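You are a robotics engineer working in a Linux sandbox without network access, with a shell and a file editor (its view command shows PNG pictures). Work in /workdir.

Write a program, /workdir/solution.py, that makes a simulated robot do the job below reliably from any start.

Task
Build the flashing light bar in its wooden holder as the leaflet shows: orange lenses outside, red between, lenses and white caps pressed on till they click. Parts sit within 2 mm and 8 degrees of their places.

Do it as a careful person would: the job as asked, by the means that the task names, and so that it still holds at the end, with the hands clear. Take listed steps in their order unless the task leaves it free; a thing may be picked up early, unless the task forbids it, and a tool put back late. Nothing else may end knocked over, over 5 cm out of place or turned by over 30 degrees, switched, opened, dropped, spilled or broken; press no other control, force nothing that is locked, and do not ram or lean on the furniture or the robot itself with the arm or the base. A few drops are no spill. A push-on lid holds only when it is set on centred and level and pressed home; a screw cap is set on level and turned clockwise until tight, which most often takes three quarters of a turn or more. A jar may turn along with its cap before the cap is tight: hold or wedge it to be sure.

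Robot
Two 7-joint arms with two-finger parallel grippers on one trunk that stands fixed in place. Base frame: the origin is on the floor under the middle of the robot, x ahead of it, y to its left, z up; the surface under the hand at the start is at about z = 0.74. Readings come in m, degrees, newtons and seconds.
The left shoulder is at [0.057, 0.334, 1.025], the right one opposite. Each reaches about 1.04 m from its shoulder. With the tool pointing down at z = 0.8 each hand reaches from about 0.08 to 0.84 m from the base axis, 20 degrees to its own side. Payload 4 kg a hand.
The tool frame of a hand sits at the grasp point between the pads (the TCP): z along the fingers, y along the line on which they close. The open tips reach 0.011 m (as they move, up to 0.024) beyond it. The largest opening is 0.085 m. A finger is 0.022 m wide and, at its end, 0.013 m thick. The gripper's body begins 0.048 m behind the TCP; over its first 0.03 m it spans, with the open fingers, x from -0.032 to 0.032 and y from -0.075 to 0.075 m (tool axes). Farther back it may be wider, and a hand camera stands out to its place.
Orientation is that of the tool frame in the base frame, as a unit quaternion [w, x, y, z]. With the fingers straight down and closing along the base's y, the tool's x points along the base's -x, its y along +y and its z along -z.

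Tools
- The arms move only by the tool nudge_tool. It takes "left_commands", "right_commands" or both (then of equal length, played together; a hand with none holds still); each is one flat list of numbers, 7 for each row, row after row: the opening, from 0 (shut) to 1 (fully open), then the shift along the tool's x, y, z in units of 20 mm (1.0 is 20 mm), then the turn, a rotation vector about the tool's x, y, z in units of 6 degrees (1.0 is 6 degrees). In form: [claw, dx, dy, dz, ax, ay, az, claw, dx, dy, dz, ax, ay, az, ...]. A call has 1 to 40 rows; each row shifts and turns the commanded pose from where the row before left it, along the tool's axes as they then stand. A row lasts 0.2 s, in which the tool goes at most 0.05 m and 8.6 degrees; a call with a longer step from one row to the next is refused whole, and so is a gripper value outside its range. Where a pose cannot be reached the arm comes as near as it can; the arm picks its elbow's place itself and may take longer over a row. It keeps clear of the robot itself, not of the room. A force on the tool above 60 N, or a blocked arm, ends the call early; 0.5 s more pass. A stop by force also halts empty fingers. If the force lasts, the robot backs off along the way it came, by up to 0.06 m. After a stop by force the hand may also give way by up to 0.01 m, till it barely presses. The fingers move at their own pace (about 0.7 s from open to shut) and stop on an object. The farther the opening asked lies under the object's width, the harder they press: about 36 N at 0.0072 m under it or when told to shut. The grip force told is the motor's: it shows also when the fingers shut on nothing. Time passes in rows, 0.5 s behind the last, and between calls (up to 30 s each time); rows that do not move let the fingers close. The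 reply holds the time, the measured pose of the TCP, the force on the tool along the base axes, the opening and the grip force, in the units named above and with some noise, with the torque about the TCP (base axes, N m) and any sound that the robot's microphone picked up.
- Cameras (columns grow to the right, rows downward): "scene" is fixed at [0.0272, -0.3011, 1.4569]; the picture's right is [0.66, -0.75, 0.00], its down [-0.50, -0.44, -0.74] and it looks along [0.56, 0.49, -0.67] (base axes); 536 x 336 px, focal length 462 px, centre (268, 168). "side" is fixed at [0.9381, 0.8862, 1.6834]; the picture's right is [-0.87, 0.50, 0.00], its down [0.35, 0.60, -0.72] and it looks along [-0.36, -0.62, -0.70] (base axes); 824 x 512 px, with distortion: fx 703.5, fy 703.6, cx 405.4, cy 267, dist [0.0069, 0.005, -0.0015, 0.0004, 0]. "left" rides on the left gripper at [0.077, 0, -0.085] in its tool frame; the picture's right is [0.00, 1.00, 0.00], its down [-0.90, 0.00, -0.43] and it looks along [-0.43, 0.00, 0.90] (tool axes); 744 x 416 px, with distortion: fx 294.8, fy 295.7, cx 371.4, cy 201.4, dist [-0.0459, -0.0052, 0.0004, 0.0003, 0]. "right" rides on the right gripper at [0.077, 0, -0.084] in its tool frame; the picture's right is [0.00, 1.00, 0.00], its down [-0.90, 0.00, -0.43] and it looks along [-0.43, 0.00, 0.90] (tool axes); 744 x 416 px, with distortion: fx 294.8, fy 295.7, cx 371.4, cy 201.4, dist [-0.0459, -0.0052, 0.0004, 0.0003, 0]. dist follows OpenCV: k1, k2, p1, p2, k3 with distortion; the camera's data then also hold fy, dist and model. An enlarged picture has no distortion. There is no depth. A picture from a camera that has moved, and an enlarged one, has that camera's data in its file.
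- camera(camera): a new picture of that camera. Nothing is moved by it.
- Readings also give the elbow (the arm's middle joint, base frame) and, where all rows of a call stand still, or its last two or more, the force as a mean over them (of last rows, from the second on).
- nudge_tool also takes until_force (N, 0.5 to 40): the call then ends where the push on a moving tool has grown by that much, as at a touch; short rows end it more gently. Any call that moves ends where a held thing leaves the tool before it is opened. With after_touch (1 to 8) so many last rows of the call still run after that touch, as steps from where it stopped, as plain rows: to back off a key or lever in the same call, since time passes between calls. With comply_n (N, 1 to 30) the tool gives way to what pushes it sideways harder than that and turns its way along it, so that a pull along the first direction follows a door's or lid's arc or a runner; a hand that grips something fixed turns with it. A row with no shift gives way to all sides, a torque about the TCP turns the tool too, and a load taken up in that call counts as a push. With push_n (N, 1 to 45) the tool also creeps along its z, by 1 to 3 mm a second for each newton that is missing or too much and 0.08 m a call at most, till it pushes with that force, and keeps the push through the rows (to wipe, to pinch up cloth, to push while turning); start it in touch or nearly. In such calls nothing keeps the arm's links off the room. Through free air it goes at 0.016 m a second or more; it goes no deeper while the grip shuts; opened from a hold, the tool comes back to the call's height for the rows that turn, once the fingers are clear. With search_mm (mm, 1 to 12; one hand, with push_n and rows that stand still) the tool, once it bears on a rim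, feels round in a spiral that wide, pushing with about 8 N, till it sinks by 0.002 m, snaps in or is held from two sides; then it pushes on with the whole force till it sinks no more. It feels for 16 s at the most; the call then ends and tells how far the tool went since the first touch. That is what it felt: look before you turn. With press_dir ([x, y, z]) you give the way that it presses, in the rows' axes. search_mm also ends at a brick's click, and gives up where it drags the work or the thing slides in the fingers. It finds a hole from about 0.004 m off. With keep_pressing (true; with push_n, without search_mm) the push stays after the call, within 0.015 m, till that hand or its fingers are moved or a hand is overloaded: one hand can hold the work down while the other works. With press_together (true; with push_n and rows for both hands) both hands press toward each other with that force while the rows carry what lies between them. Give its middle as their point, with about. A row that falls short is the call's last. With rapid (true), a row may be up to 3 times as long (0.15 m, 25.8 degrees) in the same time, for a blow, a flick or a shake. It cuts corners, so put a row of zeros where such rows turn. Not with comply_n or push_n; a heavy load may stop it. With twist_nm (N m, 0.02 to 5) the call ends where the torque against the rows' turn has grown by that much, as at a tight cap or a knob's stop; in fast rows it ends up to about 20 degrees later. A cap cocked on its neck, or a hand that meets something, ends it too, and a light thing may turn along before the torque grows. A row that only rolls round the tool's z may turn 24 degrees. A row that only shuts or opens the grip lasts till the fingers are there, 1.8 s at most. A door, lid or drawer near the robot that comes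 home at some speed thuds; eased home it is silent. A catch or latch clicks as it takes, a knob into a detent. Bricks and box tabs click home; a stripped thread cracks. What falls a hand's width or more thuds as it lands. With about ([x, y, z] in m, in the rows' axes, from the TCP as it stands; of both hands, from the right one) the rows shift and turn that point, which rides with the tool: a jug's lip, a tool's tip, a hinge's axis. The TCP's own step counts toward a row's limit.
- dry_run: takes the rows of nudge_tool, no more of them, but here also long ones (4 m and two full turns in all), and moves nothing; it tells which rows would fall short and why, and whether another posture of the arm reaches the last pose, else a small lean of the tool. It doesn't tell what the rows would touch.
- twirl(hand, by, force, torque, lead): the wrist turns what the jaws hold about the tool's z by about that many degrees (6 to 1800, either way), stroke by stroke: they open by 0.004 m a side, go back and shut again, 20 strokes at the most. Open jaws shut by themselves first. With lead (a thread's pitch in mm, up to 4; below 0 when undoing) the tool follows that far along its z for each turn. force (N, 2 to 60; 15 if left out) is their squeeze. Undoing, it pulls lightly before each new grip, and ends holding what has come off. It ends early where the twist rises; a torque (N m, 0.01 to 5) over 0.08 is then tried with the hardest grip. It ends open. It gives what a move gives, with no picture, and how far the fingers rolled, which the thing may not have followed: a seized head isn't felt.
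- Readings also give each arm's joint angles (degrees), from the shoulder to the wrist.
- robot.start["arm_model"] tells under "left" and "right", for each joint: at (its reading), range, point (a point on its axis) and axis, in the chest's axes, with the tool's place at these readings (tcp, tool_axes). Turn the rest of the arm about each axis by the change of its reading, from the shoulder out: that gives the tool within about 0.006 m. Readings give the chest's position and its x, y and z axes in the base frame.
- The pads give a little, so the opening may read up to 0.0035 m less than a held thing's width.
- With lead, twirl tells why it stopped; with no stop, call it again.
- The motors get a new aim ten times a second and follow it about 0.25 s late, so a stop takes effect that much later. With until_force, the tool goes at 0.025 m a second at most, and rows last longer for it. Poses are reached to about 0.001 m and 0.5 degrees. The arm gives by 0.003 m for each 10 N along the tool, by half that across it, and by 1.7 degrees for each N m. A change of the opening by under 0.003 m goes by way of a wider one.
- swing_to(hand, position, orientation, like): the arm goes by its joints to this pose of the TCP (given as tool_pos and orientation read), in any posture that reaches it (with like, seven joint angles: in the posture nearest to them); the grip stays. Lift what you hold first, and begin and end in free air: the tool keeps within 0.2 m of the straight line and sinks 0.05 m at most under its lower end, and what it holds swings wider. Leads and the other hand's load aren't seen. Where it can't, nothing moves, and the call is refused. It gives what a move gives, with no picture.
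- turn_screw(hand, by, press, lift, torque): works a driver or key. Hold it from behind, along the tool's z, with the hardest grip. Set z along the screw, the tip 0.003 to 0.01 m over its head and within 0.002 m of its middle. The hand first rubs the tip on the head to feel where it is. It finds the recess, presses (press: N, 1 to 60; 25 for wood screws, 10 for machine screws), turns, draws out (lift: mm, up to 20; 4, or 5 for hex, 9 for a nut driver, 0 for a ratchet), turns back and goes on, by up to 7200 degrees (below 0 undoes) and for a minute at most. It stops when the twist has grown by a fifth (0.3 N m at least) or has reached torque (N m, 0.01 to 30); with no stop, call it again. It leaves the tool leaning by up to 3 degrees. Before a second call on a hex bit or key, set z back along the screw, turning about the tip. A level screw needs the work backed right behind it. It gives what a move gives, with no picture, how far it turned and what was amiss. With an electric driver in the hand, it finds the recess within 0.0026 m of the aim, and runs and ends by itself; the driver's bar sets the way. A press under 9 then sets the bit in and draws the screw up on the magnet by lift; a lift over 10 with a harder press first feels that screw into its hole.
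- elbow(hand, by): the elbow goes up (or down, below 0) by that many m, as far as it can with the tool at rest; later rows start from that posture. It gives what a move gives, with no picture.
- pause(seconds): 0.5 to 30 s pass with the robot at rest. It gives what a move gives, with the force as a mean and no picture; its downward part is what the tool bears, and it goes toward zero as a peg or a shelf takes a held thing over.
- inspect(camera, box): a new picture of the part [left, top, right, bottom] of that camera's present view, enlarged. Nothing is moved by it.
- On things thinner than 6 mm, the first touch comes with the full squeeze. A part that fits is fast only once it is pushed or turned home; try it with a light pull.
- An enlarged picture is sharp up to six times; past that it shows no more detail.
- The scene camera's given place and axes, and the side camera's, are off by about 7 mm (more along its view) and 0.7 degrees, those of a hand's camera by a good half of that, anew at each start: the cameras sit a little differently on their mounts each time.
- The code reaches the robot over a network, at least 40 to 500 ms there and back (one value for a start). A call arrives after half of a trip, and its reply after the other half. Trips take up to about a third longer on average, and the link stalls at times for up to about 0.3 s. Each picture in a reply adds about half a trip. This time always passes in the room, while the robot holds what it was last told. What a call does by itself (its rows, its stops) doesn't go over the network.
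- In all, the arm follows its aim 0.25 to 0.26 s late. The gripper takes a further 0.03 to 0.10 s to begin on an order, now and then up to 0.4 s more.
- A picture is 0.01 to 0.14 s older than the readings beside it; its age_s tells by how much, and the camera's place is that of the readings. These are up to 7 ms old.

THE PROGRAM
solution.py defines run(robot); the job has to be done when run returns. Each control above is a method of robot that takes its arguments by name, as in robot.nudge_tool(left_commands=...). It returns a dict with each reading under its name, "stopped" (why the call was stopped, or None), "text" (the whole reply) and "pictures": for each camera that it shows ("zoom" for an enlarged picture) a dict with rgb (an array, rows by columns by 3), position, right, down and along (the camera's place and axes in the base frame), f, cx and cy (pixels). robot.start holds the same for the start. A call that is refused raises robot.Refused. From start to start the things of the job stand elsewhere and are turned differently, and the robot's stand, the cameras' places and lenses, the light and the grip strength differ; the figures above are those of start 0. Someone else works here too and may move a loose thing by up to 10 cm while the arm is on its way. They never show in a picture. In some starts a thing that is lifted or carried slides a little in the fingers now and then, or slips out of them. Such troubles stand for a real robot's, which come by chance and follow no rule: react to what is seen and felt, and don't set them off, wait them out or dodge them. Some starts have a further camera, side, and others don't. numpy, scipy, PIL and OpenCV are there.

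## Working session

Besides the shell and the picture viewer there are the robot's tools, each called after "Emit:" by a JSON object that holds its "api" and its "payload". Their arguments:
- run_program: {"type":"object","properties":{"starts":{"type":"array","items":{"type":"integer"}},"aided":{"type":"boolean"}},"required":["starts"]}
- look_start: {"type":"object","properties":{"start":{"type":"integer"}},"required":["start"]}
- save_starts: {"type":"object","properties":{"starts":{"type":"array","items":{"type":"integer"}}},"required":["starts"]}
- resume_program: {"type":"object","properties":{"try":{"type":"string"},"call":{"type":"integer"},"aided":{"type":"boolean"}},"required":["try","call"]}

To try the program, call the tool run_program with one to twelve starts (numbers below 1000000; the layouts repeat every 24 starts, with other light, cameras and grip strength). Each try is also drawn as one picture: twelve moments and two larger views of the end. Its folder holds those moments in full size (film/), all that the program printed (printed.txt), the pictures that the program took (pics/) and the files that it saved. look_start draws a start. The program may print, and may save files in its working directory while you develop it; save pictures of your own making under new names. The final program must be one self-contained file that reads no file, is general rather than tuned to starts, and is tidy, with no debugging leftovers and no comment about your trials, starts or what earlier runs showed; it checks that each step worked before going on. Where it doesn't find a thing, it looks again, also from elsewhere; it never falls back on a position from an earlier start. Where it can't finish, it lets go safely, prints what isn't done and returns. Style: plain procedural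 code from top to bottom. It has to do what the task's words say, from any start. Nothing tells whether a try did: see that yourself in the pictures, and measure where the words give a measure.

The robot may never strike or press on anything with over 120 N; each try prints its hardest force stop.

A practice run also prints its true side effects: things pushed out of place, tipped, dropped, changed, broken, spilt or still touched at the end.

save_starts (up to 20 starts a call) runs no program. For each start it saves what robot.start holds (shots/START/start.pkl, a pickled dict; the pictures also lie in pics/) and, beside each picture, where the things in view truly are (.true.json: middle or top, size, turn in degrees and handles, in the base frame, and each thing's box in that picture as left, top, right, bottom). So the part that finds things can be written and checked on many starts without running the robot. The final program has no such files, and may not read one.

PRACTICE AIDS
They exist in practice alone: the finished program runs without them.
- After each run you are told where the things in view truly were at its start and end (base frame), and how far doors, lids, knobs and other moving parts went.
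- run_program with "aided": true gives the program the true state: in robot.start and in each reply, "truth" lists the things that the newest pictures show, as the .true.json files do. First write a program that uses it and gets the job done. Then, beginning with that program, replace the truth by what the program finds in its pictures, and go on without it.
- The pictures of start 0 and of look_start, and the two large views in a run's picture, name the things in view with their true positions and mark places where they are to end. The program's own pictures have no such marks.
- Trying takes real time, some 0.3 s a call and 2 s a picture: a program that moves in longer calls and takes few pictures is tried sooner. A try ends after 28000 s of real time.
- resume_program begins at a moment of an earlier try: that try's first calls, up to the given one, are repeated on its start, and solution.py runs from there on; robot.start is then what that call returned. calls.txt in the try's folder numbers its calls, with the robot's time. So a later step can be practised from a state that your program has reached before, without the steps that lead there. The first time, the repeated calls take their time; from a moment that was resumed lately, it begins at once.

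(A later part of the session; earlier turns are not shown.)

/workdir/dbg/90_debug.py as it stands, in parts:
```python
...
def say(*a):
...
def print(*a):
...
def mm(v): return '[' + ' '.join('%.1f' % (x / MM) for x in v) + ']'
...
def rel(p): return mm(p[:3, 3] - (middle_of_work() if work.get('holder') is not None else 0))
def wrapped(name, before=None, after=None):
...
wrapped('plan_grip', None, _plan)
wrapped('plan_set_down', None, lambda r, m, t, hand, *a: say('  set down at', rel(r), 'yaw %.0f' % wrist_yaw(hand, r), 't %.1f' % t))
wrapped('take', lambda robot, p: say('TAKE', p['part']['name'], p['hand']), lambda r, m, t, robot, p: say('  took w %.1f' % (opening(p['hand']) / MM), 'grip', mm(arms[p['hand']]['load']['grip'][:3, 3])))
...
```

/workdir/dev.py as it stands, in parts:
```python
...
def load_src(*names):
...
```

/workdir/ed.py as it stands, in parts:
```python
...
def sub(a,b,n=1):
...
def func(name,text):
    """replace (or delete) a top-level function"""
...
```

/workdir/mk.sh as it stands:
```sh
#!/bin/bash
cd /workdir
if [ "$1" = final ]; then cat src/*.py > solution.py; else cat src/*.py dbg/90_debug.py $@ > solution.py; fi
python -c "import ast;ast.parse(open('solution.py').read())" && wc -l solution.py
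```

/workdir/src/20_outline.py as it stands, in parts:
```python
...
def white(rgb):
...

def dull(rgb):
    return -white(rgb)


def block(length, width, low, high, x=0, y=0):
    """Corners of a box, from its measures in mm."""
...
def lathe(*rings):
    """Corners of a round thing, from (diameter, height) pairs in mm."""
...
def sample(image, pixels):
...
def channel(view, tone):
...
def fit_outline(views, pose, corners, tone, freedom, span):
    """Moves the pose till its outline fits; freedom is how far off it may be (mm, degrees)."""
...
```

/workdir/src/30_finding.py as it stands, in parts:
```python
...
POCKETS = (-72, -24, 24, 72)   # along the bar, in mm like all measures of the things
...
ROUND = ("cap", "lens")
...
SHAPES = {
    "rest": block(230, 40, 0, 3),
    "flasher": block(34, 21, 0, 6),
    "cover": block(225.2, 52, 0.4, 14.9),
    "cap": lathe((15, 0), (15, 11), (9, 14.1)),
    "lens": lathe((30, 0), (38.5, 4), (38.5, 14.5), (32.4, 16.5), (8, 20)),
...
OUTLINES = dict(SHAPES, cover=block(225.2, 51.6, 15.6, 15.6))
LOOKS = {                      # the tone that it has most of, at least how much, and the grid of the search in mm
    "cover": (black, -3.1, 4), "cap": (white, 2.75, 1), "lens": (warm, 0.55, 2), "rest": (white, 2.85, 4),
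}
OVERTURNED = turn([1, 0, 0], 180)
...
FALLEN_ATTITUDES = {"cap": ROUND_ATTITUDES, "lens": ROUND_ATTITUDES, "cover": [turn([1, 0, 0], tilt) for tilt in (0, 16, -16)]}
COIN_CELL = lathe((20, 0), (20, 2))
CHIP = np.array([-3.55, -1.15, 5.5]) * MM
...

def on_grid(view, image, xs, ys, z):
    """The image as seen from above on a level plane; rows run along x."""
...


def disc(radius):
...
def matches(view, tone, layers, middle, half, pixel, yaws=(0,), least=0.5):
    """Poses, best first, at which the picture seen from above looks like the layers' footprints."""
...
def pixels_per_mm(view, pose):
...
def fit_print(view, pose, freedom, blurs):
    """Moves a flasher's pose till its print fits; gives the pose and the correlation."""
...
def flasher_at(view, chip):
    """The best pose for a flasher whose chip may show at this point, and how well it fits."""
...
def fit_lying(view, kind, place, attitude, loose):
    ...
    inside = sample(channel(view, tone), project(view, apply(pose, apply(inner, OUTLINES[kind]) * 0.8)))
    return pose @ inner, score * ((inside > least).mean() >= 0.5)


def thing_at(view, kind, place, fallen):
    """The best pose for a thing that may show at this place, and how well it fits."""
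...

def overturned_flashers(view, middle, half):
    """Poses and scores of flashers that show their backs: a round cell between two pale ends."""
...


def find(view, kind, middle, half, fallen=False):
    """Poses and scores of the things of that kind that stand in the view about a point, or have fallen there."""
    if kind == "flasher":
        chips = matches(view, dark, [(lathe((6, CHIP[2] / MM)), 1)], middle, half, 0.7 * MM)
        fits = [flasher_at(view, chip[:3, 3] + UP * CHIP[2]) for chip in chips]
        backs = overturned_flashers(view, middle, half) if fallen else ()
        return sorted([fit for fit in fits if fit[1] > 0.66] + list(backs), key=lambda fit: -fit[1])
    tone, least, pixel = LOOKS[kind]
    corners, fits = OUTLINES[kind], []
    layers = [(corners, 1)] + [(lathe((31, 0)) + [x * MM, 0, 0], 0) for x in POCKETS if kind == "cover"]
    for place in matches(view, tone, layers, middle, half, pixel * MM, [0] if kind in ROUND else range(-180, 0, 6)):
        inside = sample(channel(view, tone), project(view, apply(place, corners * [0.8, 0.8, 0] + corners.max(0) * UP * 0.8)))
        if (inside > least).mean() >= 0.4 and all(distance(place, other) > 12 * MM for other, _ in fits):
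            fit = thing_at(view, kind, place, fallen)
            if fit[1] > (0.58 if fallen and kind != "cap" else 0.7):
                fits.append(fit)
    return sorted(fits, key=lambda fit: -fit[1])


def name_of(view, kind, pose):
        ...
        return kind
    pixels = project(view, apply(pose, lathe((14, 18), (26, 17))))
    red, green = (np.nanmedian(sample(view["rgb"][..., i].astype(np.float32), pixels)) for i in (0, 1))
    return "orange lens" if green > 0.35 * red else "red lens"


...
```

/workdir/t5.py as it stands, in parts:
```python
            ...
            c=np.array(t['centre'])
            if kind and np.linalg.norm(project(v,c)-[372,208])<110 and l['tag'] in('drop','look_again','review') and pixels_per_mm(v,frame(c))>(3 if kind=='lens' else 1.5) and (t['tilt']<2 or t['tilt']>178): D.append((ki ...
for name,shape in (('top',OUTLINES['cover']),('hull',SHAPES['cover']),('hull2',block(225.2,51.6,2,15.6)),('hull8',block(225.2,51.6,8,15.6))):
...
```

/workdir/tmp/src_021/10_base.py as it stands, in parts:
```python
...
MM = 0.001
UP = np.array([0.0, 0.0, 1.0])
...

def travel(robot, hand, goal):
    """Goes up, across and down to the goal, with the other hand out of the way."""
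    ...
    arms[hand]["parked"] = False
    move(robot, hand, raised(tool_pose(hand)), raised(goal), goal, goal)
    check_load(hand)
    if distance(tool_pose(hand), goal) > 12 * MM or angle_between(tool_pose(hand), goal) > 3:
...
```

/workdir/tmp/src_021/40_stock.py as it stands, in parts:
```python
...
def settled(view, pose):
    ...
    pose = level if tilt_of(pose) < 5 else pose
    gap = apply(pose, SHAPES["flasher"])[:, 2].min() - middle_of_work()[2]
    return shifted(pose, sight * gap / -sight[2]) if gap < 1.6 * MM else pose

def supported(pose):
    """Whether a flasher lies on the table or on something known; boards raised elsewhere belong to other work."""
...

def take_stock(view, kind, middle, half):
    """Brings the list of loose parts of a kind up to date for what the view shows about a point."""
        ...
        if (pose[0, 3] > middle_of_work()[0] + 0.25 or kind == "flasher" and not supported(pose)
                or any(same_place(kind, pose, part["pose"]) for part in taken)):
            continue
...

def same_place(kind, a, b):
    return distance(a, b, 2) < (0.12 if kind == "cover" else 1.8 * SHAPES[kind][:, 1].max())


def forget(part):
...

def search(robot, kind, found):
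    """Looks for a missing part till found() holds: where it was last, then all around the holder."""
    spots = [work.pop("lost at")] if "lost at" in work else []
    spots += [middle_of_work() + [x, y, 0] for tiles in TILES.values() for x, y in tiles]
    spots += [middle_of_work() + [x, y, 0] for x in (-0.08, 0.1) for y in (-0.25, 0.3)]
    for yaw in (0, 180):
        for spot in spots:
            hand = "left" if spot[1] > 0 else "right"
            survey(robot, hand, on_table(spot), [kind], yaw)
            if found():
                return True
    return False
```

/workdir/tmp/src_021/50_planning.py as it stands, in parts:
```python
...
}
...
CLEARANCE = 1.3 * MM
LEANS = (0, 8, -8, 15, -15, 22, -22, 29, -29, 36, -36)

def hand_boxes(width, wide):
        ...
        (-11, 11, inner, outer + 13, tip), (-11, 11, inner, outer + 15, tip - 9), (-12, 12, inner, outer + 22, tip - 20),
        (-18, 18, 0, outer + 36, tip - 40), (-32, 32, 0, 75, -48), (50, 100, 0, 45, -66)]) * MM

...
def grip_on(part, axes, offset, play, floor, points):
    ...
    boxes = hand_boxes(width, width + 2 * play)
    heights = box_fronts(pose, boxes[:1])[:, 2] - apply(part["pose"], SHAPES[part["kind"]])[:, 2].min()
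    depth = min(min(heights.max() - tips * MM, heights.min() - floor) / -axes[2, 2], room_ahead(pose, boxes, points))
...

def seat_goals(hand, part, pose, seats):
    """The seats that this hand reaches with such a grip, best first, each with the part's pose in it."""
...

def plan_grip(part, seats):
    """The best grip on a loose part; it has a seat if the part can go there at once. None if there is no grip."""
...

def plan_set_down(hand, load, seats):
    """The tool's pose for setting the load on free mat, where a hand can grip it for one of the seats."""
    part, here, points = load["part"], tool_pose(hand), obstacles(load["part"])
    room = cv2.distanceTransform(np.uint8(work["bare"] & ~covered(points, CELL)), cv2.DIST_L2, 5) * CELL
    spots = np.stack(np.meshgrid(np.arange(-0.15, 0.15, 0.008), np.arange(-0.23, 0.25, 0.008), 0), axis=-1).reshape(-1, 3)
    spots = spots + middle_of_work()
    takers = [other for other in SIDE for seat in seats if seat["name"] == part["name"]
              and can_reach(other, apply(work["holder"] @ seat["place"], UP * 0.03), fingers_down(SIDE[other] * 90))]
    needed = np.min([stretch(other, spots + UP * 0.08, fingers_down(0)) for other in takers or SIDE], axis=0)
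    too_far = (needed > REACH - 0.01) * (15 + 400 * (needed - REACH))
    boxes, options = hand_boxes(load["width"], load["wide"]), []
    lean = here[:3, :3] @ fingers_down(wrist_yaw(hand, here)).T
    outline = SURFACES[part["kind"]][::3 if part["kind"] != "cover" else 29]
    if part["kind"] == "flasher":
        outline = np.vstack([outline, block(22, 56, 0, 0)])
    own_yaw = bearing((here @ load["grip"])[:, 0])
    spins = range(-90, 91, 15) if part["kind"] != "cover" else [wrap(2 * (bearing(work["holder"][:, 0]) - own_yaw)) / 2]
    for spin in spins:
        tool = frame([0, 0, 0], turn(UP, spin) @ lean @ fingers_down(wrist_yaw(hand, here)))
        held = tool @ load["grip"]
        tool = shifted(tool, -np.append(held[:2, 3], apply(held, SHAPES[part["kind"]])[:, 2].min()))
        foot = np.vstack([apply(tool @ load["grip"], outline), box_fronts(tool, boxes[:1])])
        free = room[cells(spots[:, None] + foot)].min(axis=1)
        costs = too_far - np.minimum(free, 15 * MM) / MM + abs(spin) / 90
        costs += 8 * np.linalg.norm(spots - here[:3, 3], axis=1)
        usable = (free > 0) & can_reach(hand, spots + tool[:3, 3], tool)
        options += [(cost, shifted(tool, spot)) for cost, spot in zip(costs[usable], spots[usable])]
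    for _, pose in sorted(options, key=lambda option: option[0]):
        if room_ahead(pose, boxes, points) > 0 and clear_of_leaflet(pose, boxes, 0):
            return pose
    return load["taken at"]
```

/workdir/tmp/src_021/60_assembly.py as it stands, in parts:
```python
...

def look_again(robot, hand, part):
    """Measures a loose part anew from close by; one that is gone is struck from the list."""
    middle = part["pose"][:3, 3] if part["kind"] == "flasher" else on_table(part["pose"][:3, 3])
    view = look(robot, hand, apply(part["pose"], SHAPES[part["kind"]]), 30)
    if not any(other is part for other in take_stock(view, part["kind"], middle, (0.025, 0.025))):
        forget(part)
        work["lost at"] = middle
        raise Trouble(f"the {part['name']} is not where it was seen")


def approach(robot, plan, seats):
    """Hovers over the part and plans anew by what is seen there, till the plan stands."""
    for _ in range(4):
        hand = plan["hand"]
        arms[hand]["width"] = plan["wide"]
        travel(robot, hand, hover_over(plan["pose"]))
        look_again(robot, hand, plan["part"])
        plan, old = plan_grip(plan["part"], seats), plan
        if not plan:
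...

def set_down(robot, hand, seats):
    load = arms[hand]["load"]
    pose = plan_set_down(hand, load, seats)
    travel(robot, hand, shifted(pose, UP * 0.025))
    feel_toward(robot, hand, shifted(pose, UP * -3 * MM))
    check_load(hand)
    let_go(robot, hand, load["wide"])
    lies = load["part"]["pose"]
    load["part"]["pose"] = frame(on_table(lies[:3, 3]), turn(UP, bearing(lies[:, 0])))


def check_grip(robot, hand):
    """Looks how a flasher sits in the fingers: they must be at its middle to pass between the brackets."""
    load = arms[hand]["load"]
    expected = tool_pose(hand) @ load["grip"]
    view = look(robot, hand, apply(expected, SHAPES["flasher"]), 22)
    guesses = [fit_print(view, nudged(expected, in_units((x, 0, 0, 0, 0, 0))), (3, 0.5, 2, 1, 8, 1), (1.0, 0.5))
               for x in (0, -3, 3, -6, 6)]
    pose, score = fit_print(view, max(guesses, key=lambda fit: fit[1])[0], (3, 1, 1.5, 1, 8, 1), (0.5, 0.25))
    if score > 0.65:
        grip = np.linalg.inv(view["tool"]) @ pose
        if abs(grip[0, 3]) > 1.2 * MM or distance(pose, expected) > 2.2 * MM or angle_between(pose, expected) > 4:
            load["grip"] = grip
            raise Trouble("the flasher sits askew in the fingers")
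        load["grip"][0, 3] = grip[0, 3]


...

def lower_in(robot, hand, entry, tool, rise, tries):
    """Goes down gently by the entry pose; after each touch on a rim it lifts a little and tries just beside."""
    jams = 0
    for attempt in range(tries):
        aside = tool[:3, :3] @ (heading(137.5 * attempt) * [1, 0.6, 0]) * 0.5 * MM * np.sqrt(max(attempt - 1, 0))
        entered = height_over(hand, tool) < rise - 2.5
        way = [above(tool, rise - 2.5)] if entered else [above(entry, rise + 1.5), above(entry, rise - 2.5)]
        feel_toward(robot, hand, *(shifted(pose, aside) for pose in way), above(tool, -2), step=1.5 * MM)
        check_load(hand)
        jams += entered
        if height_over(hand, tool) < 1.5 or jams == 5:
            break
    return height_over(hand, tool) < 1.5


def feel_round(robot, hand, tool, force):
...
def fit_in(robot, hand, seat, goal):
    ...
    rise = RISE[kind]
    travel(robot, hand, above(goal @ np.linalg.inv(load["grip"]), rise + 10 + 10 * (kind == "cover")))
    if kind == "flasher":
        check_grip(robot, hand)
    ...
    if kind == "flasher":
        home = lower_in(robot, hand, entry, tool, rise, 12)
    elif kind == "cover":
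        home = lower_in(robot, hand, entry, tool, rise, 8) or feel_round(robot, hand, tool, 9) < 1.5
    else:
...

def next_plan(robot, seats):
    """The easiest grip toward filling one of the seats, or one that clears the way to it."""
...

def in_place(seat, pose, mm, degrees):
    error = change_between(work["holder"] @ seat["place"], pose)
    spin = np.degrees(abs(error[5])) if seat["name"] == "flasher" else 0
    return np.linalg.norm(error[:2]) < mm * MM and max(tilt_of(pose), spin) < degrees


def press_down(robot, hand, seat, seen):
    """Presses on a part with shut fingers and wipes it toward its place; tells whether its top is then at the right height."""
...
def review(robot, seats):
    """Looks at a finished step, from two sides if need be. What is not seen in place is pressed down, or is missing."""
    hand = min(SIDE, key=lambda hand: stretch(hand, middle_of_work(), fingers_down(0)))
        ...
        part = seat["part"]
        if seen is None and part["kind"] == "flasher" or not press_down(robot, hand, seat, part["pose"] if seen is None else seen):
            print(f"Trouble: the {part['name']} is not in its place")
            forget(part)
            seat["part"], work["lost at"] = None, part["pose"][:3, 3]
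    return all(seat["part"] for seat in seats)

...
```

View /workdir/tmp/a.png

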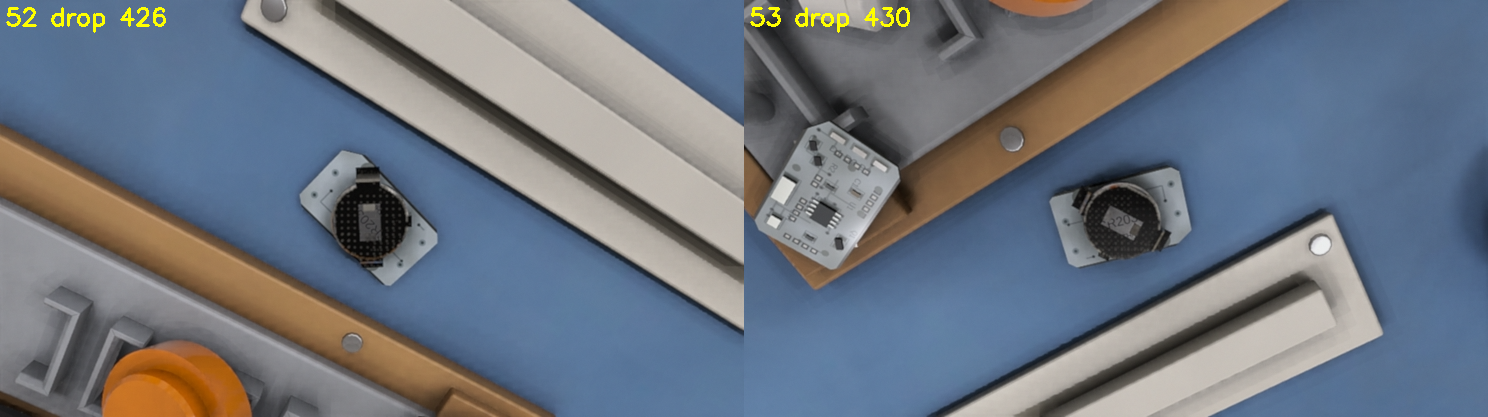

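```bash
cd /workdir && python3 - <<'E'
from ed import *
# ---- finding
sub('''

def dull(rgb):
    return -white(rgb)
''','')
sub('COIN_CELL = lathe((20, 0), (20, 2))','COIN_CELL = lathe((19, 0), (19, 2))')
func('overturned_flashers','''
def flasher_backs(view, middle, half):
    """Poses and scores of flashers that lie face down, on the table or the holder: a dark cell between two pale ends."""
    for level in (middle, middle + UP * 18 * MM):
        for place in matches(view, white, [(SHAPES["flasher"], 1), (COIN_CELL, 0)], level, half, MM, range(0, 180, 6), 0.35):
            rough = above(place @ frame([0, 0, 0], OVERTURNED), 6)
            pose, score = fit_outline([view], rough, block(34, 21, 3.6, 4.8), white, (4, 4, 0.1, 0, 0, 8), 4)
            *ends, cell = (np.median(sample(channel(view, white), project(view, apply(pose, points)))) for points in (
                block(3, 8, 3.6, 3.6, -13.5), block(3, 8, 3.6, 3.6, 13.5), COIN_CELL * 0.75))
            if score > 0.48 and min(ends) > max(cell + 0.2, 2.8):
                yield pose, score * 0.66
''')
func('find','''
def find(view, kind, middle, half, fallen=False):
    """Poses and scores of the things of that kind that stand in the view about a point, or have fallen there."""
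    if kind == "flasher":
        chips = matches(view, dark, [(lathe((6, CHIP[2] / MM)), 1)], middle, half, 0.7 * MM)
        fits = [fit for fit in (flasher_at(view, chip[:3, 3] + UP * CHIP[2]) for chip in chips) if fit[1] > 0.66]
        return sorted(fits + (list(flasher_backs(view, middle, half)) if fallen else []), key=lambda fit: -fit[1])
    tone, least, pixel = LOOKS[kind]
    corners, fits = OUTLINES[kind], []
    layers = [(corners, 1)] + [(lathe((31, 0)) + [x * MM, 0, 0], 0) for x in POCKETS if kind == "cover"]
    for place in matches(view, tone, layers, middle, half, pixel * MM, [0] if kind in ROUND else range(-180, 0, 6)):
        inside = sample(channel(view, tone), project(view, apply(place, corners * [0.8, 0.8, 0] + corners.max(0) * UP * 0.8)))
        if (inside > least).mean() >= 0.4 and all(distance(place, other) > 12 * MM for other, _ in fits):
            fit = thing_at(view, kind, place, fallen)
            if fit[1] > (0.58 if fallen and kind != "cap" else 0.7):
                fits.append(fit)
    return sorted(fits, key=lambda fit: -fit[1])
''')
sub('''    return pose @ inner, score * ((inside > least).mean() >= 0.5)
''','''    low = lowest(kind, pose @ inner) - place[2, 3]
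    return pose @ inner, score * ((inside > least).mean() >= 0.5 and -6 * MM < low < 42 * MM)
''')
sub('''def on_grid(view''','''def lowest(kind, pose):
    return apply(pose, SHAPES[kind])[:, 2].min()


def centre(kind, pose):
    return apply(pose, UP * SHAPES[kind][:, 2].max() / 2)


def on_grid(view''')
# ---- stock
sub('''    gap = apply(pose, SHAPES["flasher"])[:, 2].min() - middle_of_work()[2]''','''    gap = lowest("flasher", pose) - middle_of_work()[2]''')
func('supported','''
def belongs(kind, pose, fallen):
    """Whether a thing seen can be a part: it lies on the table or on something known, and is no look-alike."""
    point = centre(kind, pose)
    grounded = lowest(kind, pose) < middle_of_work()[2] + (5 if kind == "flasher" else 12) * MM
    borne = np.linalg.norm(obstacles(kinds=KINDS[1:]) - point, axis=1).min() < 15 * MM + SHAPES[kind][:, 2].max() / 2
    foreign = fallen and kind != "lens" and tilt_of(pose) > 45 and clutter()[cells(point)]
    return point[0] < middle_of_work()[0] + 0.25 and (grounded or borne) and not foreign
''')
func('take_stock','''
def take_stock(view, kind, middle, half, fallen=False):
    """Brings the list of loose parts of a kind up to date for what the view shows about a point."""
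    seen = []
    for pose, score in find(view, kind, middle, half, fallen):
        pose = settled(view, pose) if kind == "flasher" else pose
        taken = [part for part in parts if part.get("seat") and part["kind"] == kind] + seen
        if not belongs(kind, pose, fallen) or any(same_place(kind, pose, part["pose"]) for part in taken):
            continue
        known = [part for part in loose_parts() if part["kind"] == kind and same_place(kind, pose, part["pose"])]
        part = known[0] if known else {"kind": kind, "failed": [], "score": 0}
        score *= pixels_per_mm(view, pose)
        if known and distance(pose, part["pose"]) > 6 * MM:
            part.update(failed=[], score=0)
        if score > part["score"] or half != TILE:
            part.update(name=name_of(view, kind, pose), pose=pose, score=score)
        if not known:
            parts.append(part)
        seen.append(part)
    return seen
''')
func('same_place','''
def same_place(kind, a, b):
    return np.linalg.norm((centre(kind, a) - centre(kind, b))[:2]) < (0.12 if kind == "cover" else 1.8 * SHAPES[kind][:, 1].max())
''')
func('survey','''
def survey(robot, hand, target, kinds, yaw=0, fallen=False):
    view_from(robot, hand, target, yaw, 0.3)
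    view = look(robot, hand, target + block(230, 360, 0, 0), 0)
    for kind in kinds:
        take_stock(view, kind, target, TILE, fallen)
    return view
''')
func('search','''
def search(robot, kind, found):
    """Looks for missing parts till found() holds: where one was last, then all around the holder."""
    spots = [work.pop("lost at")] if "lost at" in work else []
    spots += [middle_of_work() + [x, y, 0] for tiles in TILES.values() for x, y in tiles]
    spots += [middle_of_work() + [x, y, 0] for x in (-0.08, 0.1) for y in (-0.25, 0.3)]
    for yaw, spot in itertools.product((0, 180, 90), spots):
        survey(robot, "left" if spot[1] > 0 else "right", on_table(spot), [kind], yaw, fallen=True)
        if found():
            return True
    return False
''')
sub('''    pixels = project(view, apply(pose, lathe((14, 18), (26, 17))))
''','''    pixels = project(view, centre(kind, pose) + lathe((8, 4), (16, 4)))
''')
# ---- base
sub('''def travel(robot, hand, goal):''','''def travel(robot, hand, goal, height=CARRY):''')
sub('''    move(robot, hand, raised(tool_pose(hand)), raised(goal), goal, goal)
''','''    start, end = raised(tool_pose(hand), height), raised(goal, height)
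    move(robot, hand, start, start, end, end, goal, goal)
''')
# ---- planning
sub('''LEANS = (0, 8, -8, 15, -15, 22, -22, 29, -29, 36, -36)''','''LEANS = (0, 8, -8, 15, -15, 22, -22, 29, -29, 38, -38)
FLATTEST = {"flasher": -70, "cover": -25, "cap": -45, "lens": -70}   # leans for setting down, with the camera on top''')
sub('''        (-18, 18, 0, outer + 36, tip - 40), (-32, 32, 0, 75, -48), (50, 100, 0, 45, -66)]) * MM''',
'''        (-18, 18, 0, outer + 36, tip - 40), (-32, 32, 0, 75, -48), (-42, 42, 0, 45, -78), (50, 100, 0, 45, -66)]) * MM''')
sub('''    heights = box_fronts(pose, boxes[:1])[:, 2] - apply(part["pose"], SHAPES[part["kind"]])[:, 2].min()''',
'''    heights = box_fronts(pose, boxes[:1])[:, 2] - lowest(part["kind"], part["pose"])''')
func('plan_grip','''
def righting(kind, up):
    """For a part with this up direction in the tool's axes: the lean that sets it most upright, and its tilt then."""
    lean = np.clip(wrap(np.degrees(np.arctan2(up[0], -up[2])) - FLATTEST[kind] / 2) + FLATTEST[kind] / 2, FLATTEST[kind], max(LEANS))
    return lean, np.degrees(np.arccos(np.clip(fingers_down(0, lean)[2] @ up, -1, 1)))


def plan_grip(part, seats):
    """The best grip on a loose part; it has a seat if the part can go there at once. None if there is no grip."""
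    kind, best, junk = part["kind"], None, clutter()
    yaws, _, tips = GRIPS[kind]
    points = obstacles(part)
    points = points[np.linalg.norm(points - part["pose"][:3, 3], axis=1) < 0.14 + 0.06 * (tilt_of(part["pose"]) > 45)]
    for hand, yaw, lean, offset, play in itertools.product(SIDE, yaws, LEANS, (0, 6, -6, 11, -11), (4.5, 2.5)):
        if offset and kind != "flasher" or abs(lean) > 22 and kind == "cover":
            continue
        own = part["pose"][:3, :3] @ turn(UP, yaw)
        axes = fingers_down(bearing(own[:, 1]) - 90, lean)
        cost = abs(lean) / 8 + abs(offset) / 10 + (play < 3) / 2 + 4 * abs(own[2, 1])
        cost += max(righting(kind, own[:, 2] @ axes)[1] - 20, 0) / 3
        square = abs(lean) <= 15 * (kind == "cover") and not (offset or kind == "flasher" and yaw % 180)
        square = square and tilt_of(part["pose"]) < 5
        if (best and cost + 10 * (not square) > best["cost"]) or not can_reach(hand, part["pose"][:3, 3] + UP * 0.025, axes):
            continue
        turned = dict(part, pose=frame(part["pose"][:3, 3], own)) if kind in ROUND else part
        floor = (tips - 0.8 * (kind == "cover") if square else min(tips, 1.3)) * MM
        pose, width, bite, boxes = grip_on(turned, axes, offset * MM, play * MM, floor, points)
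        if bite < 2 * MM or not can_reach(hand, pose[:3, 3], pose) or not clear_of_leaflet(pose, boxes, part["pose"][0, 3]):
            continue
        goals = seat_goals(hand, turned, pose, seats) if square and bite > 4 * MM else []
        cost += strain(hand, pose) + (goals[0][0] if goals else 14) + 8 * max(1 - bite / (4.5 * MM), 0)
        cost += 6 * junk[cells(box_fronts(pose, boxes[:3]))].mean() + 3 * (abs(offset) > 6 and yaw % 180 > 0)
        cost += 7 * sum(angle_between(pose, old) < 20 for old in part["failed"])
        cost -= distance(hover_over(pose), tool_pose(hand)) < 15 * MM and angle_between(pose, tool_pose(hand)) < 7
        if not best or cost < best["cost"]:
            best = {"cost": cost, "hand": hand, "part": part, "lies": turned["pose"], "pose": pose, "width": width,
                    "wide": width + 2 * play * MM, "seat": goals[0][1] if goals else None,
                    "goal": goals[0][2] if goals else None}
    return best
''')
func('plan_set_down','''
def plan_set_down(hand, load, seats):
    """Tool poses, best first, that set the load upright on free mat, where a hand can grip it for one of the seats."""
    part, here, points = load["part"], tool_pose(hand), obstacles(load["part"])
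    room = cv2.distanceTransform(np.uint8(work["bare"] & ~covered(points, CELL)), cv2.DIST_L2, 5) * CELL
    spots = np.stack(np.meshgrid(np.arange(-0.15, 0.15, 0.008), np.arange(-0.23, 0.25, 0.008), 0), axis=-1).reshape(-1, 3)
    spots = spots + middle_of_work()
    takers = [other for other in SIDE for seat in seats if seat["name"] == part["name"]
              and can_reach(other, apply(work["holder"] @ seat["place"], UP * 0.03), fingers_down(SIDE[other] * 90))]
    needed = np.min([stretch(other, spots + UP * 0.08, fingers_down(0)) for other in takers or SIDE], axis=0)
    too_far = (needed > REACH - 0.01) * (15 + 400 * (needed - REACH))
    boxes, options = hand_boxes(load["width"], load["wide"]), []
    lean, tilt = righting(part["kind"], load["grip"][:3, 2])
    outline = SURFACES[part["kind"]][::3 if part["kind"] != "cover" else 29]
    if part["kind"] == "flasher":
        outline = np.vstack([outline, block(22, 56, 0, 0)])
    yaw = wrist_yaw(hand, here)
    spins = range(-90, 91, 15) if lean >= min(LEANS) else wrap(np.arange(135, 226, 15) - yaw)
    if part["kind"] == "cover":
        spins = [wrap(2 * (bearing(work["holder"][:, 0]) - bearing((here @ load["grip"])[:, 0]))) / 2]
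    for spin in spins:
        tool = frame([0, 0, 0], fingers_down(yaw + spin, lean))
        held = tool @ load["grip"]
        low = min(lowest(part["kind"], held), box_fronts(tool, boxes)[:, 2].min())
        tool = shifted(tool, -np.append(centre(part["kind"], held)[:2], low))
        foot = np.vstack([apply(tool @ load["grip"], outline), box_fronts(tool, boxes[:1])])
        free = room[cells(spots[:, None] + foot)].min(axis=1)
        costs = too_far - np.minimum(free, (15 + tilt / 5) * MM) / MM + abs(spin) / 90
        costs += 8 * np.linalg.norm(spots - here[:3, 3], axis=1)
        usable = (free > 0) & can_reach(hand, spots + tool[:3, 3], tool)
        options += [(cost, shifted(tool, spot)) for cost, spot in zip(costs[usable], spots[usable])]
    poses = (pose for _, pose in sorted(options, key=lambda option: option[0]))
    return (pose for pose in poses if room_ahead(pose, boxes, points) > 0 and clear_of_leaflet(pose, boxes, 0))


def carry_height(hand, goal):
    """How high the TCP has to go for its load to clear what is on the way, and no higher: a fall is then short."""
    load, here = arms[hand]["load"], tool_pose(hand)
    if min(tilt_of(here), tilt_of(goal)) < 163:
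        return CARRY
    points = obstacles(load["part"])
    tops = np.full(work["bare"].shape, TABLE + SHAPES["lens"][:, 2].max())
    np.maximum.at(tops, cells(points), points[:, 2])
    tops = cv2.dilate(tops, disc(5))
    body = np.vstack([apply(load["grip"], SURFACES[load["part"]["kind"]][::5]),
                      slab(22, load["width"] / MM + 30, tip_reach(load["width"]) / MM)])
    places = [(pose[2, 3], apply(pose, body)) for pose in path(hand, here, goal, 8 * MM)]
    return 9 * MM + max(z + (tops[cells(swept)] - swept[:, 2]).max() for z, swept in places)


def plan_wipe(part, seats):
    """A hand, its pose with a finger tip's edge on the part, and the way to draw it: into a seat or into the open."""
    points, middle = obstacles(part), centre(part["kind"], part["pose"])
    top = middle + UP * SHAPES[part["kind"]][:, 2].max() / 2
    near = [work["holder"] @ seat["place"] for seat in seats if in_place(seat, part["pose"], 7, 20)]
    close = points[np.argsort(np.linalg.norm(points - top, axis=1))[:300]]
    way = (near[0][:3, 3] - part["pose"][:3, 3] if near else middle - close.mean(axis=0)) * [1, 1, 0]
    way += way / np.linalg.norm(way) * (2 if near else 8) * MM
    way *= min(1, 25 * MM / np.linalg.norm(way))
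    options = []
    for hand, yaw in itertools.product(SIDE, range(0, 360, 15)):
        axes = fingers_down(bearing(work["holder"][:, 0]) + yaw, 25)
        pose = frame(top - axes @ [11 * MM, 0, tip_reach(0)], axes)
        if can_reach(hand, pose[:3, 3], pose):
            room = min(room_ahead(shifted(pose, way * share), hand_boxes(0, 0), points) for share in (0, 1))
            options.append((strain(hand, pose) - min(room, 4 * MM) / MM, hand, pose))
    if not options:
        raise Trouble(f"the {part['name']} lies out of reach")
    return *min(options, key=lambda option: option[0])[1:], way
''')
func('in_place','')
sub('''def seat_goals(''','''def in_place(seat, pose, mm, degrees):
    error = change_between(work["holder"] @ seat["place"], pose)
    spin = np.degrees(abs(error[5])) if seat["name"] == "flasher" else 0
    return np.linalg.norm(error[:2]) < mm * MM and max(tilt_of(pose), spin) < degrees


def seat_goals(''')
# ---- assembly
func('look_again','''
def look_again(robot, hand, part):
    """Measures a loose part anew from close by; one that is gone is struck from the list."""
    kind, old = part["kind"], part["pose"]
    view = look(robot, hand, apply(old, SHAPES[kind]), 30)
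    upright = kind == "flasher" and tilt_of(old) < 90
    middle = old[:3, 3] if upright else on_table(centre(kind, old))
    for fallen in (False, True)[kind == "cover" and tilt_of(old) > 5:]:
        if any(other is part for other in take_stock(view, kind, middle, (0.025, 0.025), fallen)):
            return
    if upright and tilt_of(old) > 20:                            # seen at a slant, the print tells less
        part["pose"], score = fit_print(view, old, (4, 4, 4, 5, 5, 5), (1.0, 0.5))
        if score > 0.45:
            return
    forget(part)
    work["lost at"] = middle
    raise Trouble(f"the {part['name']} is not where it was seen")
''')
func('set_down','''
def set_down(robot, hand, seats):
    """Sets the load on free mat, turned toward upright; there it falls onto its nearest side."""
    load = arms[hand]["load"]
    kind = load["part"]["kind"]
    pose = next(plan_set_down(hand, load, seats), load["taken at"])
    travel(robot, hand, above(pose, 18), carry_height(hand, pose))
    feel_toward(robot, hand, above(pose, -3))
    check_load(hand)
    let_go(robot, hand, load["wide"])
    lies = load["part"]["pose"]
    load["part"]["pose"] = frame(on_table(centre(kind, lies)), turn(UP, bearing(lies[:, 1]) - 90))


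def wipe(robot, part, seats):
    """Draws a part along under a finger tip, where there is no room to grip it."""
    hand, pose, way = plan_wipe(part, seats)
    arms[hand]["width"] = 0
    travel(robot, hand, ahead(pose, -25 * MM))
    feel_toward(robot, hand, ahead(pose, -8 * MM), ahead(pose, 5 * MM), step=4 * MM)
    play(robot, hand, [shifted(tool_pose(hand), way * share) for share in np.linspace(0.1, 1, 8)], push_n=4)
    move(robot, hand, above(tool_pose(hand), 10), step=5 * MM)
    arms[hand]["width"] = 50 * MM
    move(robot, hand, hover_over(pose))
    look_again(robot, hand, part)
''')
func('lower_in','''
def lower_in(robot, hand, entry, tool, rise, tries):
    """Goes down gently by the entry pose; after a touch it lifts a little and tries just beside. Tells the height left."""
    jams = 0
    for attempt in range(tries):
        aside = tool[:3, :3] @ (heading(137.5 * attempt) * [1, 0.6, 0]) * 0.5 * MM * np.sqrt(max(attempt - 1, 0))
        entered = height_over(hand, tool) < rise - 2.5
        way = [above(tool, rise - 2.5)] if entered else [above(entry, rise + 1.5), above(entry, rise - 2.5)]
        feel_toward(robot, hand, *(shifted(pose, aside) for pose in way), above(tool, -2), step=1.5 * MM)
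        check_load(hand)
        jams += entered
        if height_over(hand, tool) < 1.5 or jams == tries // 4:
            break
    return height_over(hand, tool)
''')
sub('''    travel(robot, hand, above(goal @ np.linalg.inv(load["grip"]), rise + 10 + 10 * (kind == "cover")))
''','''    hover = above(goal @ np.linalg.inv(load["grip"]), rise + 10 + 10 * (kind == "cover"))
    travel(robot, hand, hover, carry_height(hand, hover))
''')
sub('''        home = lower_in(robot, hand, entry, tool, rise, 12)
''','''        home = lower_in(robot, hand, entry, tool, rise, 11) < 5      # what then still catches is wiped in later
''')
sub('''        home = lower_in(robot, hand, entry, tool, rise, 8) or feel_round''','''        home = lower_in(robot, hand, entry, tool, rise, 12) < 1.5 or feel_round''')
func('next_plan','''
def next_parts(robot, seats):
    """The loose parts for these seats; those that lie on the holder alone, as they may be in the way."""
    def wanted():
        return [part for part in loose_parts() if any(seat["name"] == part["name"] for seat in seats)]
    if len(wanted()) < len(seats):
        count = len(wanted())
        search(robot, seats[0]["name"].split()[-1], lambda: len(wanted()) > count or count > 0)
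    on_holder = covered(apply(work["holder"], SURFACES["holder"]), CELL)
    return [part for part in wanted() if on_holder[cells(part["pose"][:3, 3])]] or wanted()
''')
func('press_down','''
def press_down(robot, hand, seat):
    """Presses on a part with shut fingers; tells whether its top is then at the right height."""
    kind = seat["part"]["kind"]
    top = apply(seat["part"]["pose"], UP * SHAPES[kind][:, 2].max())
    tool = frame(top + UP * tip_reach(0), fingers_down(SIDE[hand] * 180))
    arms[hand]["width"] = 0
    travel(robot, hand, above(tool, 20))
    feel_toward(robot, hand, above(tool, -3), step=2.5 * MM)
    push(robot, hand, 18 if kind in ROUND else 6)
    height = height_over(hand, tool)
    move(robot, hand, above(tool, 30), step=10 * MM)
    return -3.5 < height < 1.5
''')
sub('''        if seen is None and part["kind"] == "flasher" or not press_down(robot, hand, seat, part["pose"] if seen is None else seen):
            print(f"Trouble: the {part['name']} is not in its place")
            forget(part)
            seat["part"], work["lost at"] = None, part["pose"][:3, 3]
''','''        if part["kind"] == "flasher" or not press_down(robot, hand, seat):
            print(f"Trouble: the {part['name']} is not in its place")
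            seat["part"] = part["seat"] = None
            if seen is None:
                forget(part)
                work["lost at"] = part["pose"][:3, 3]
            else:
                part["pose"] = seen
''')
sub('''What is not seen in place is pressed down, or is missing."""''','''What is not seen or felt in place counts as loose."""''')
func('fill','''
def advance(robot, seats):
    """Takes the easiest next step toward filling one of these seats; tells whether there was one."""
    wanted = next_parts(robot, seats)
    for part, seat in itertools.product(wanted, seats):
        if part["kind"] == "flasher" and in_place(seat, part["pose"], 2.7, 4) and abs(part["pose"][2, 3] - TABLE - 14 * MM) < 4 * MM:
            part["seat"], seat["part"] = seat, part
            return True
    plans = [plan for plan in (plan_grip(part, seats) for part in wanted
                               if not any(in_place(seat, part["pose"], 5, 15) for seat in seats) or part["kind"] != "flasher") if plan]
    if plans:
        plan = approach(robot, min(plans, key=lambda plan: plan["cost"]), seats)
        take(robot, plan)
        if plan["seat"]:
            fit_in(robot, plan["hand"], plan["seat"], plan["goal"])
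        else:
            set_down(robot, plan["hand"], seats)
    elif wanted:
        wipe(robot, wanted[0], seats)
    return bool(wanted)


def fill(robot, seats):
    """Does one step of the leaflet; tells whether it is complete."""
    for _ in range(12 + 5 * len(seats)):
        empty = [seat for seat in seats if not seat["part"]]
        try:
            if not empty and review(robot, seats):
                return True
            if empty and not advance(robot, empty):
                break
        except (Trouble, robot.Refused) as trouble:
            print("Trouble:", trouble)
            free_hands(robot, empty)
    return False
''')
sub("wrapped('plan_set_down', None, lambda r, m, t, hand, *a: say('  set down at', rel(r), 'yaw %.0f' % wrist_yaw(hand, r), 't %.1f' % t))",
"""wrapped('carry_height', None, lambda r, m, t, hand, p: say('  carry %.0f to' % ((r - TABLE) / MM), rel(p), 'yaw %.0f lean %.0f' % (wrist_yaw(hand, p), 180 - tilt_of(p))))
wrapped('plan_wipe', None, lambda r, m, t, part, s: say('WIPE', part['name'], rel(part['pose']), r[0], 'yaw %.0f' % wrist_yaw(r[0], r[1]), mm(r[2])))""")
E
cat > t8.py <<'E'
from dev import *
g=load_src(); globals().update({k:v for k,v in g.items() if not k.startswith('__')})
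for l in (0,20,-30):
    print(l, righting('lens', fingers_down(40,l).T@UP), righting('lens', fingers_down(40,l).T@-UP), righting('lens', fingers_down(0,l).T@[1,0,0]), righting('lens', fingers_down(0,l).T@[-1,0,0]))
E
python3 t8.py
```

```text
0 (np.float64(0.0), np.float64(0.0)) (np.float64(-70.0), np.float64(109.99999999999999)) (np.float64(-70.0), np.float64(160.00000000000003)) (np.float64(38.0), np.float64(128.0))
20 (np.float64(-20.0), np.float64(40.00000000000001)) (np.float64(-70.0), np.float64(89.99999999999999)) (np.float64(-70.0), np.float64(179.99999914622634)) (np.float64(38.0), np.float64(108.0))
-30 (np.float64(30.0), np.float64(59.99999999999999)) (np.float64(-70.0), np.float64(140.0)) (np.float64(-60.0), np.float64(119.99999999999997)) (np.float64(38.0), np.float64(158.00000000000003))
```

```bash
cd /workdir && python3 - <<'E'
from ed import *
func('righting','''
def righting(kind, up):
    """For a part with this up direction in the tool's axes: the lean that sets it most upright, and its tilt then."""
    leans = np.radians(np.arange(FLATTEST[kind], max(LEANS) + 1))
    heights = -np.sin(leans) * up[0] - np.cos(leans) * up[2]
    return np.degrees(leans[heights.argmax()]), np.degrees(np.arccos(min(heights.max(), 1)))
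''')
func('search','''
def search(robot, kind, found):
    """Looks for missing parts till found() holds: where one was last, then all around the holder."""
    spots = [work.pop("lost at")] if "lost at" in work else []
    spots += [middle_of_work() + [x, y, 0] for tiles in TILES.values() for x, y in tiles]
    spots += [middle_of_work() + [x, y, 0] for x in (-0.08, 0.1) for y in (-0.25, 0.3)]
    for yaw, spot in itertools.product((0, 180, 90), spots):
        if not found():
            survey(robot, "left" if spot[1] > 0 else "right", on_table(spot), [kind], yaw, fallen=True)
''')
sub('''    if len(wanted()) < len(seats):
        count = len(wanted())
        search(robot, seats[0]["name"].split()[-1], lambda: len(wanted()) > count or count > 0)
''','''    search(robot, seats[0]["name"].split()[-1], lambda: len(wanted()) >= len(seats))
''')
sub('''    plans = [plan for plan in (plan_grip(part, seats) for part in wanted
                               if not any(in_place(seat, part["pose"], 5, 15) for seat in seats) or part["kind"] != "flasher") if plan]
''','''    plans = [plan for plan in (plan_grip(part, seats) for part in wanted if not nearly_in(part, seats)) if plan]
''')
sub('''def advance(''','''def nearly_in(part, seats):
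    """Whether it is a flasher that just catches on the rim of a pocket, and may yet be wiped in."""
    return part["kind"] == "flasher" and len(part["failed"]) < 3 and any(in_place(seat, part["pose"], 5, 15) for seat in seats)


def advance(''')
sub('''    hand, pose, way = plan_wipe(part, seats)
''','''    hand, pose, way = plan_wipe(part, seats)
    part["failed"].append(pose)
''')
E
python3 t8.py | sed 's/np.float64//g' | cut -c1-150
cat > dbg/x4.py <<'E'

def true_of(part):
    ts = [t for t in now.get('truth') or [] if all(w in t['name'] for w in part['name'].split())]
    t = min(ts, key=lambda t: np.linalg.norm(np.array(t['centre']) - part['pose'][:3, 3]), default=None)
    return t and (mm(np.array(t['centre']) - middle_of_work()), t['yaw'], t['tilt'])
wrapped('set_down', lambda robot, hand, s: arms[hand]['load']['part'], lambda r, part, t, robot, hand, s: say('SET', part['name'], true_of(part)))
wrapped('let_go', lambda robot, hand, w: say('  joints', now[hand + '_joint angles'], 'F', now[hand + '_ft_force']))
_plan_grip = plan_grip
def plan_grip(part, seats):
    if part.get('spoil', 0) < {'cap': 1, 'lens': 1, 'flasher': 1}[part['kind']] and tilt_of(part['pose']) < 120:
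        flip = frame(UP * SHAPES[part['kind']][:, 2].max(), OVERTURNED)
        real = part['pose']; part['pose'] = real @ flip
        plan = _plan_grip(part, seats); part['pose'] = real
        if plan: plan['cost'] -= 100
        return plan
    part['spoil'] = 1
    return _plan_grip(part, seats)
def fit_in(robot, hand, seat, goal):
    part = arms[hand]['load']['part']; set_down(robot, hand, [seat]); part['seat'] = seat; seat['part'] = part; say('DONE', part['name'])
def review(robot, seats): return True
def fill(robot, seats):
    for _ in range(7):
        try:
            if seats[0]['part'] or not advance(robot, seats): break
        except (Trouble, robot.Refused) as trouble:
            say("Trouble:", trouble); free_hands(robot, seats)
    return True
_np = next_parts
def next_parts(robot, seats):
    w = _np(robot, seats)
    if not any(p is seats[0].get('mine') for p in w): seats[0]['mine'] = min(w, key=lambda p: -tilt_of(p['pose']) + 100 * distance(p['pose'], work['holder']))
    return [seats[0]['mine']]
STEPS = (STEPS[2][:1], STEPS[3][:1], STEPS[0][:1])
E
./mk.sh dbg/x4.py
```

```text
0 ((0.0), (0.0)) ((-70.0), (110.0)) ((38.0), (52.00000000000001)) ((-70.0), (20.00000000000001))
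20 ((20.0), (0.0)) ((-70.0), (90.0)) ((38.0), (72.00000000000001)) ((-70.0), (8.537736462515939e-07))
-30 ((-29.999999999999996), (0.0)) ((38.0), (111.99999999999999)) ((38.0), (21.999999999999996)) ((-70.0), (50.000000000000014))
1510 solution.py
```

Emit:
{"api": "run_program", "payload": {"starts": [48,54], "aided": true}}

```text
start 48: the program ran to its end; ended at 501 s after 148 calls; force stops 0; side effects: tee basket was pushed out of place; picture: runs/023_start48/film.png
truly, at the start (base frame, m): flasher unit middle [0.513, -0.011, 0.743], turned 75.0 degrees; flasher unit middle [0.511, 0.308, 0.743], turned 83.0 degrees; flasher unit middle [0.579, 0.31, 0.743], turned -54.0 degrees; flasher unit middle [0.689, 0.218, 0.743], turned -155.0 degrees; black front cover middle [0.674, 0.064, 0.748], turned 83.0 degrees; white post cap middle [0.519, 0.255, 0.747], turned -63.0 degrees; white post cap middle [0.552, 0.267, 0.747], turned -91.0 degrees; orange lens middle [0.461, -0.085, 0.75], turned -69.0 degrees; red lens middle [0.436, 0.006, 0.75], turned -78.0 degrees; red lens middle [0.638, -0.157, 0.75], turned -104.0 degrees; orange lens middle [0.541, -0.137, 0.75], turned -85.0 degrees; teal round cell middle [0.5, 0.395, 0.751], turned -90.0 degrees; red signal lamp middle [0.44, 0.41, 0.752], turned -89.0 degrees; yellow t-shirt middle [0.529, -0.375, 0.778]; teal round cell middle [0.55, 0.395, 0.751], turned -90.0 degrees; green signal lamp middle [0.44, 0.46, 0.752], turned -85.0 degrees
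truly, at the end (base frame, m): flasher unit middle [0.514, -0.009, 0.743], turned 70.0 degrees; flasher unit middle [0.511, 0.308, 0.743], turned 83.0 degrees; flasher unit middle [0.579, 0.31, 0.743], turned -54.0 degrees; flasher unit middle [0.689, 0.218, 0.743], turned -155.0 degrees; black front cover middle [0.674, 0.064, 0.748], turned 83.0 degrees; white post cap middle [0.602, 0.243, 0.747], turned 50.0 degrees; white post cap middle [0.552, 0.267, 0.747], turned -91.0 degrees; orange lens middle [0.487, -0.051, 0.75], turned 151.0 degrees; red lens middle [0.436, 0.006, 0.75], turned -78.0 degrees; red lens middle [0.638, -0.157, 0.75], turned -104.0 degrees; orange lens middle [0.501, -0.143, 0.75], turned 106.0 degrees; grey back plate middle [0.575, 0.055, 0.763], turned -90.0 degrees; yellow t-shirt middle [0.548, -0.552, 0.777]; spacer sleeve middle [0.63, 0.358, 0.756], turned -90.0 degrees; grey basket middle [0.633, -0.516, 0.77], turned -63.0 degrees; teal round cell middle [0.55, 0.395, 0.751], turned -90.0 degrees
384 Trouble: the right arm fell short of a pose
426 Trouble: the right arm fell short of a pose
497 Not done: cap, orange lens, flasher
501 verdict [('cap', -104), ('orange lens', -72), ('flasher', -72)]

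start 54: the program ran to its end; ended at 625 s after 150 calls; force stops 0; side effects: none; picture: runs/023_start54/film.png
truly, at the start (base frame, m): flasher unit middle [0.563, -0.017, 0.743], turned -24.0 degrees; flasher unit middle [0.59, 0.137, 0.743], turned -42.0 degrees; flasher unit middle [0.757, 0.117, 0.743], turned 54.0 degrees; flasher unit middle [0.489, 0.174, 0.743], turned -145.0 degrees; black front cover middle [0.743, -0.105, 0.748], turned -88.0 degrees; white post cap middle [0.711, 0.119, 0.747], turned -55.0 degrees; white post cap middle [0.59, 0.073, 0.747], turned -89.0 degrees; orange lens middle [0.504, -0.195, 0.75], turned -104.0 degrees; red lens middle [0.519, -0.112, 0.75], turned -119.0 degrees; red lens middle [0.671, -0.298, 0.75], turned 155.0 degrees; orange lens middle [0.556, -0.304, 0.75], turned -119.0 degrees; red signal lamp middle [0.49, 0.26, 0.752], turned -89.0 degrees; teal round cell middle [0.55, 0.245, 0.751], turned -90.0 degrees; green signal lamp middle [0.49, 0.31, 0.752], turned -85.0 degrees; teal round cell middle [0.6, 0.245, 0.751], turned -90.0 degrees; blue relay middle [0.497, 0.362, 0.758], turned -95.0 degrees
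truly, at the end (base frame, m): flasher unit middle [0.563, -0.017, 0.743], turned -24.0 degrees; flasher unit middle [0.59, 0.137, 0.743], turned -42.0 degrees; flasher unit middle [0.757, 0.117, 0.743], turned 54.0 degrees; flasher unit middle [0.489, 0.174, 0.743], turned -145.0 degrees; black front cover middle [0.743, -0.105, 0.748], turned -88.0 degrees; white post cap middle [0.711, 0.119, 0.747], turned -55.0 degrees; white post cap middle [0.636, 0.093, 0.747], turned 46.0 degrees; orange lens middle [0.545, -0.138, 0.75], turned 103.0 degrees; red lens middle [0.517, -0.109, 0.75], turned -120.0 degrees; red lens middle [0.671, -0.298, 0.75], turned 155.0 degrees; orange lens middle [0.556, -0.304, 0.75], turned -119.0 degrees; grey back plate middle [0.625, -0.095, 0.763], turned -90.0 degrees; blue relay middle [0.497, 0.362, 0.758], turned -95.0 degrees; yellow fuse carrier middle [0.497, 0.41, 0.752], turned -86.0 degrees; brown probe block middle [0.497, 0.455, 0.752], turned -92.0 degrees; green signal lamp middle [0.49, 0.31, 0.752], turned -85.0 degrees
400 Trouble: the right arm fell short of a pose
621 Not done: cap, orange lens, flasher
625 verdict [('cap', -104), ('orange lens', -72), ('flasher', -72)]
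```

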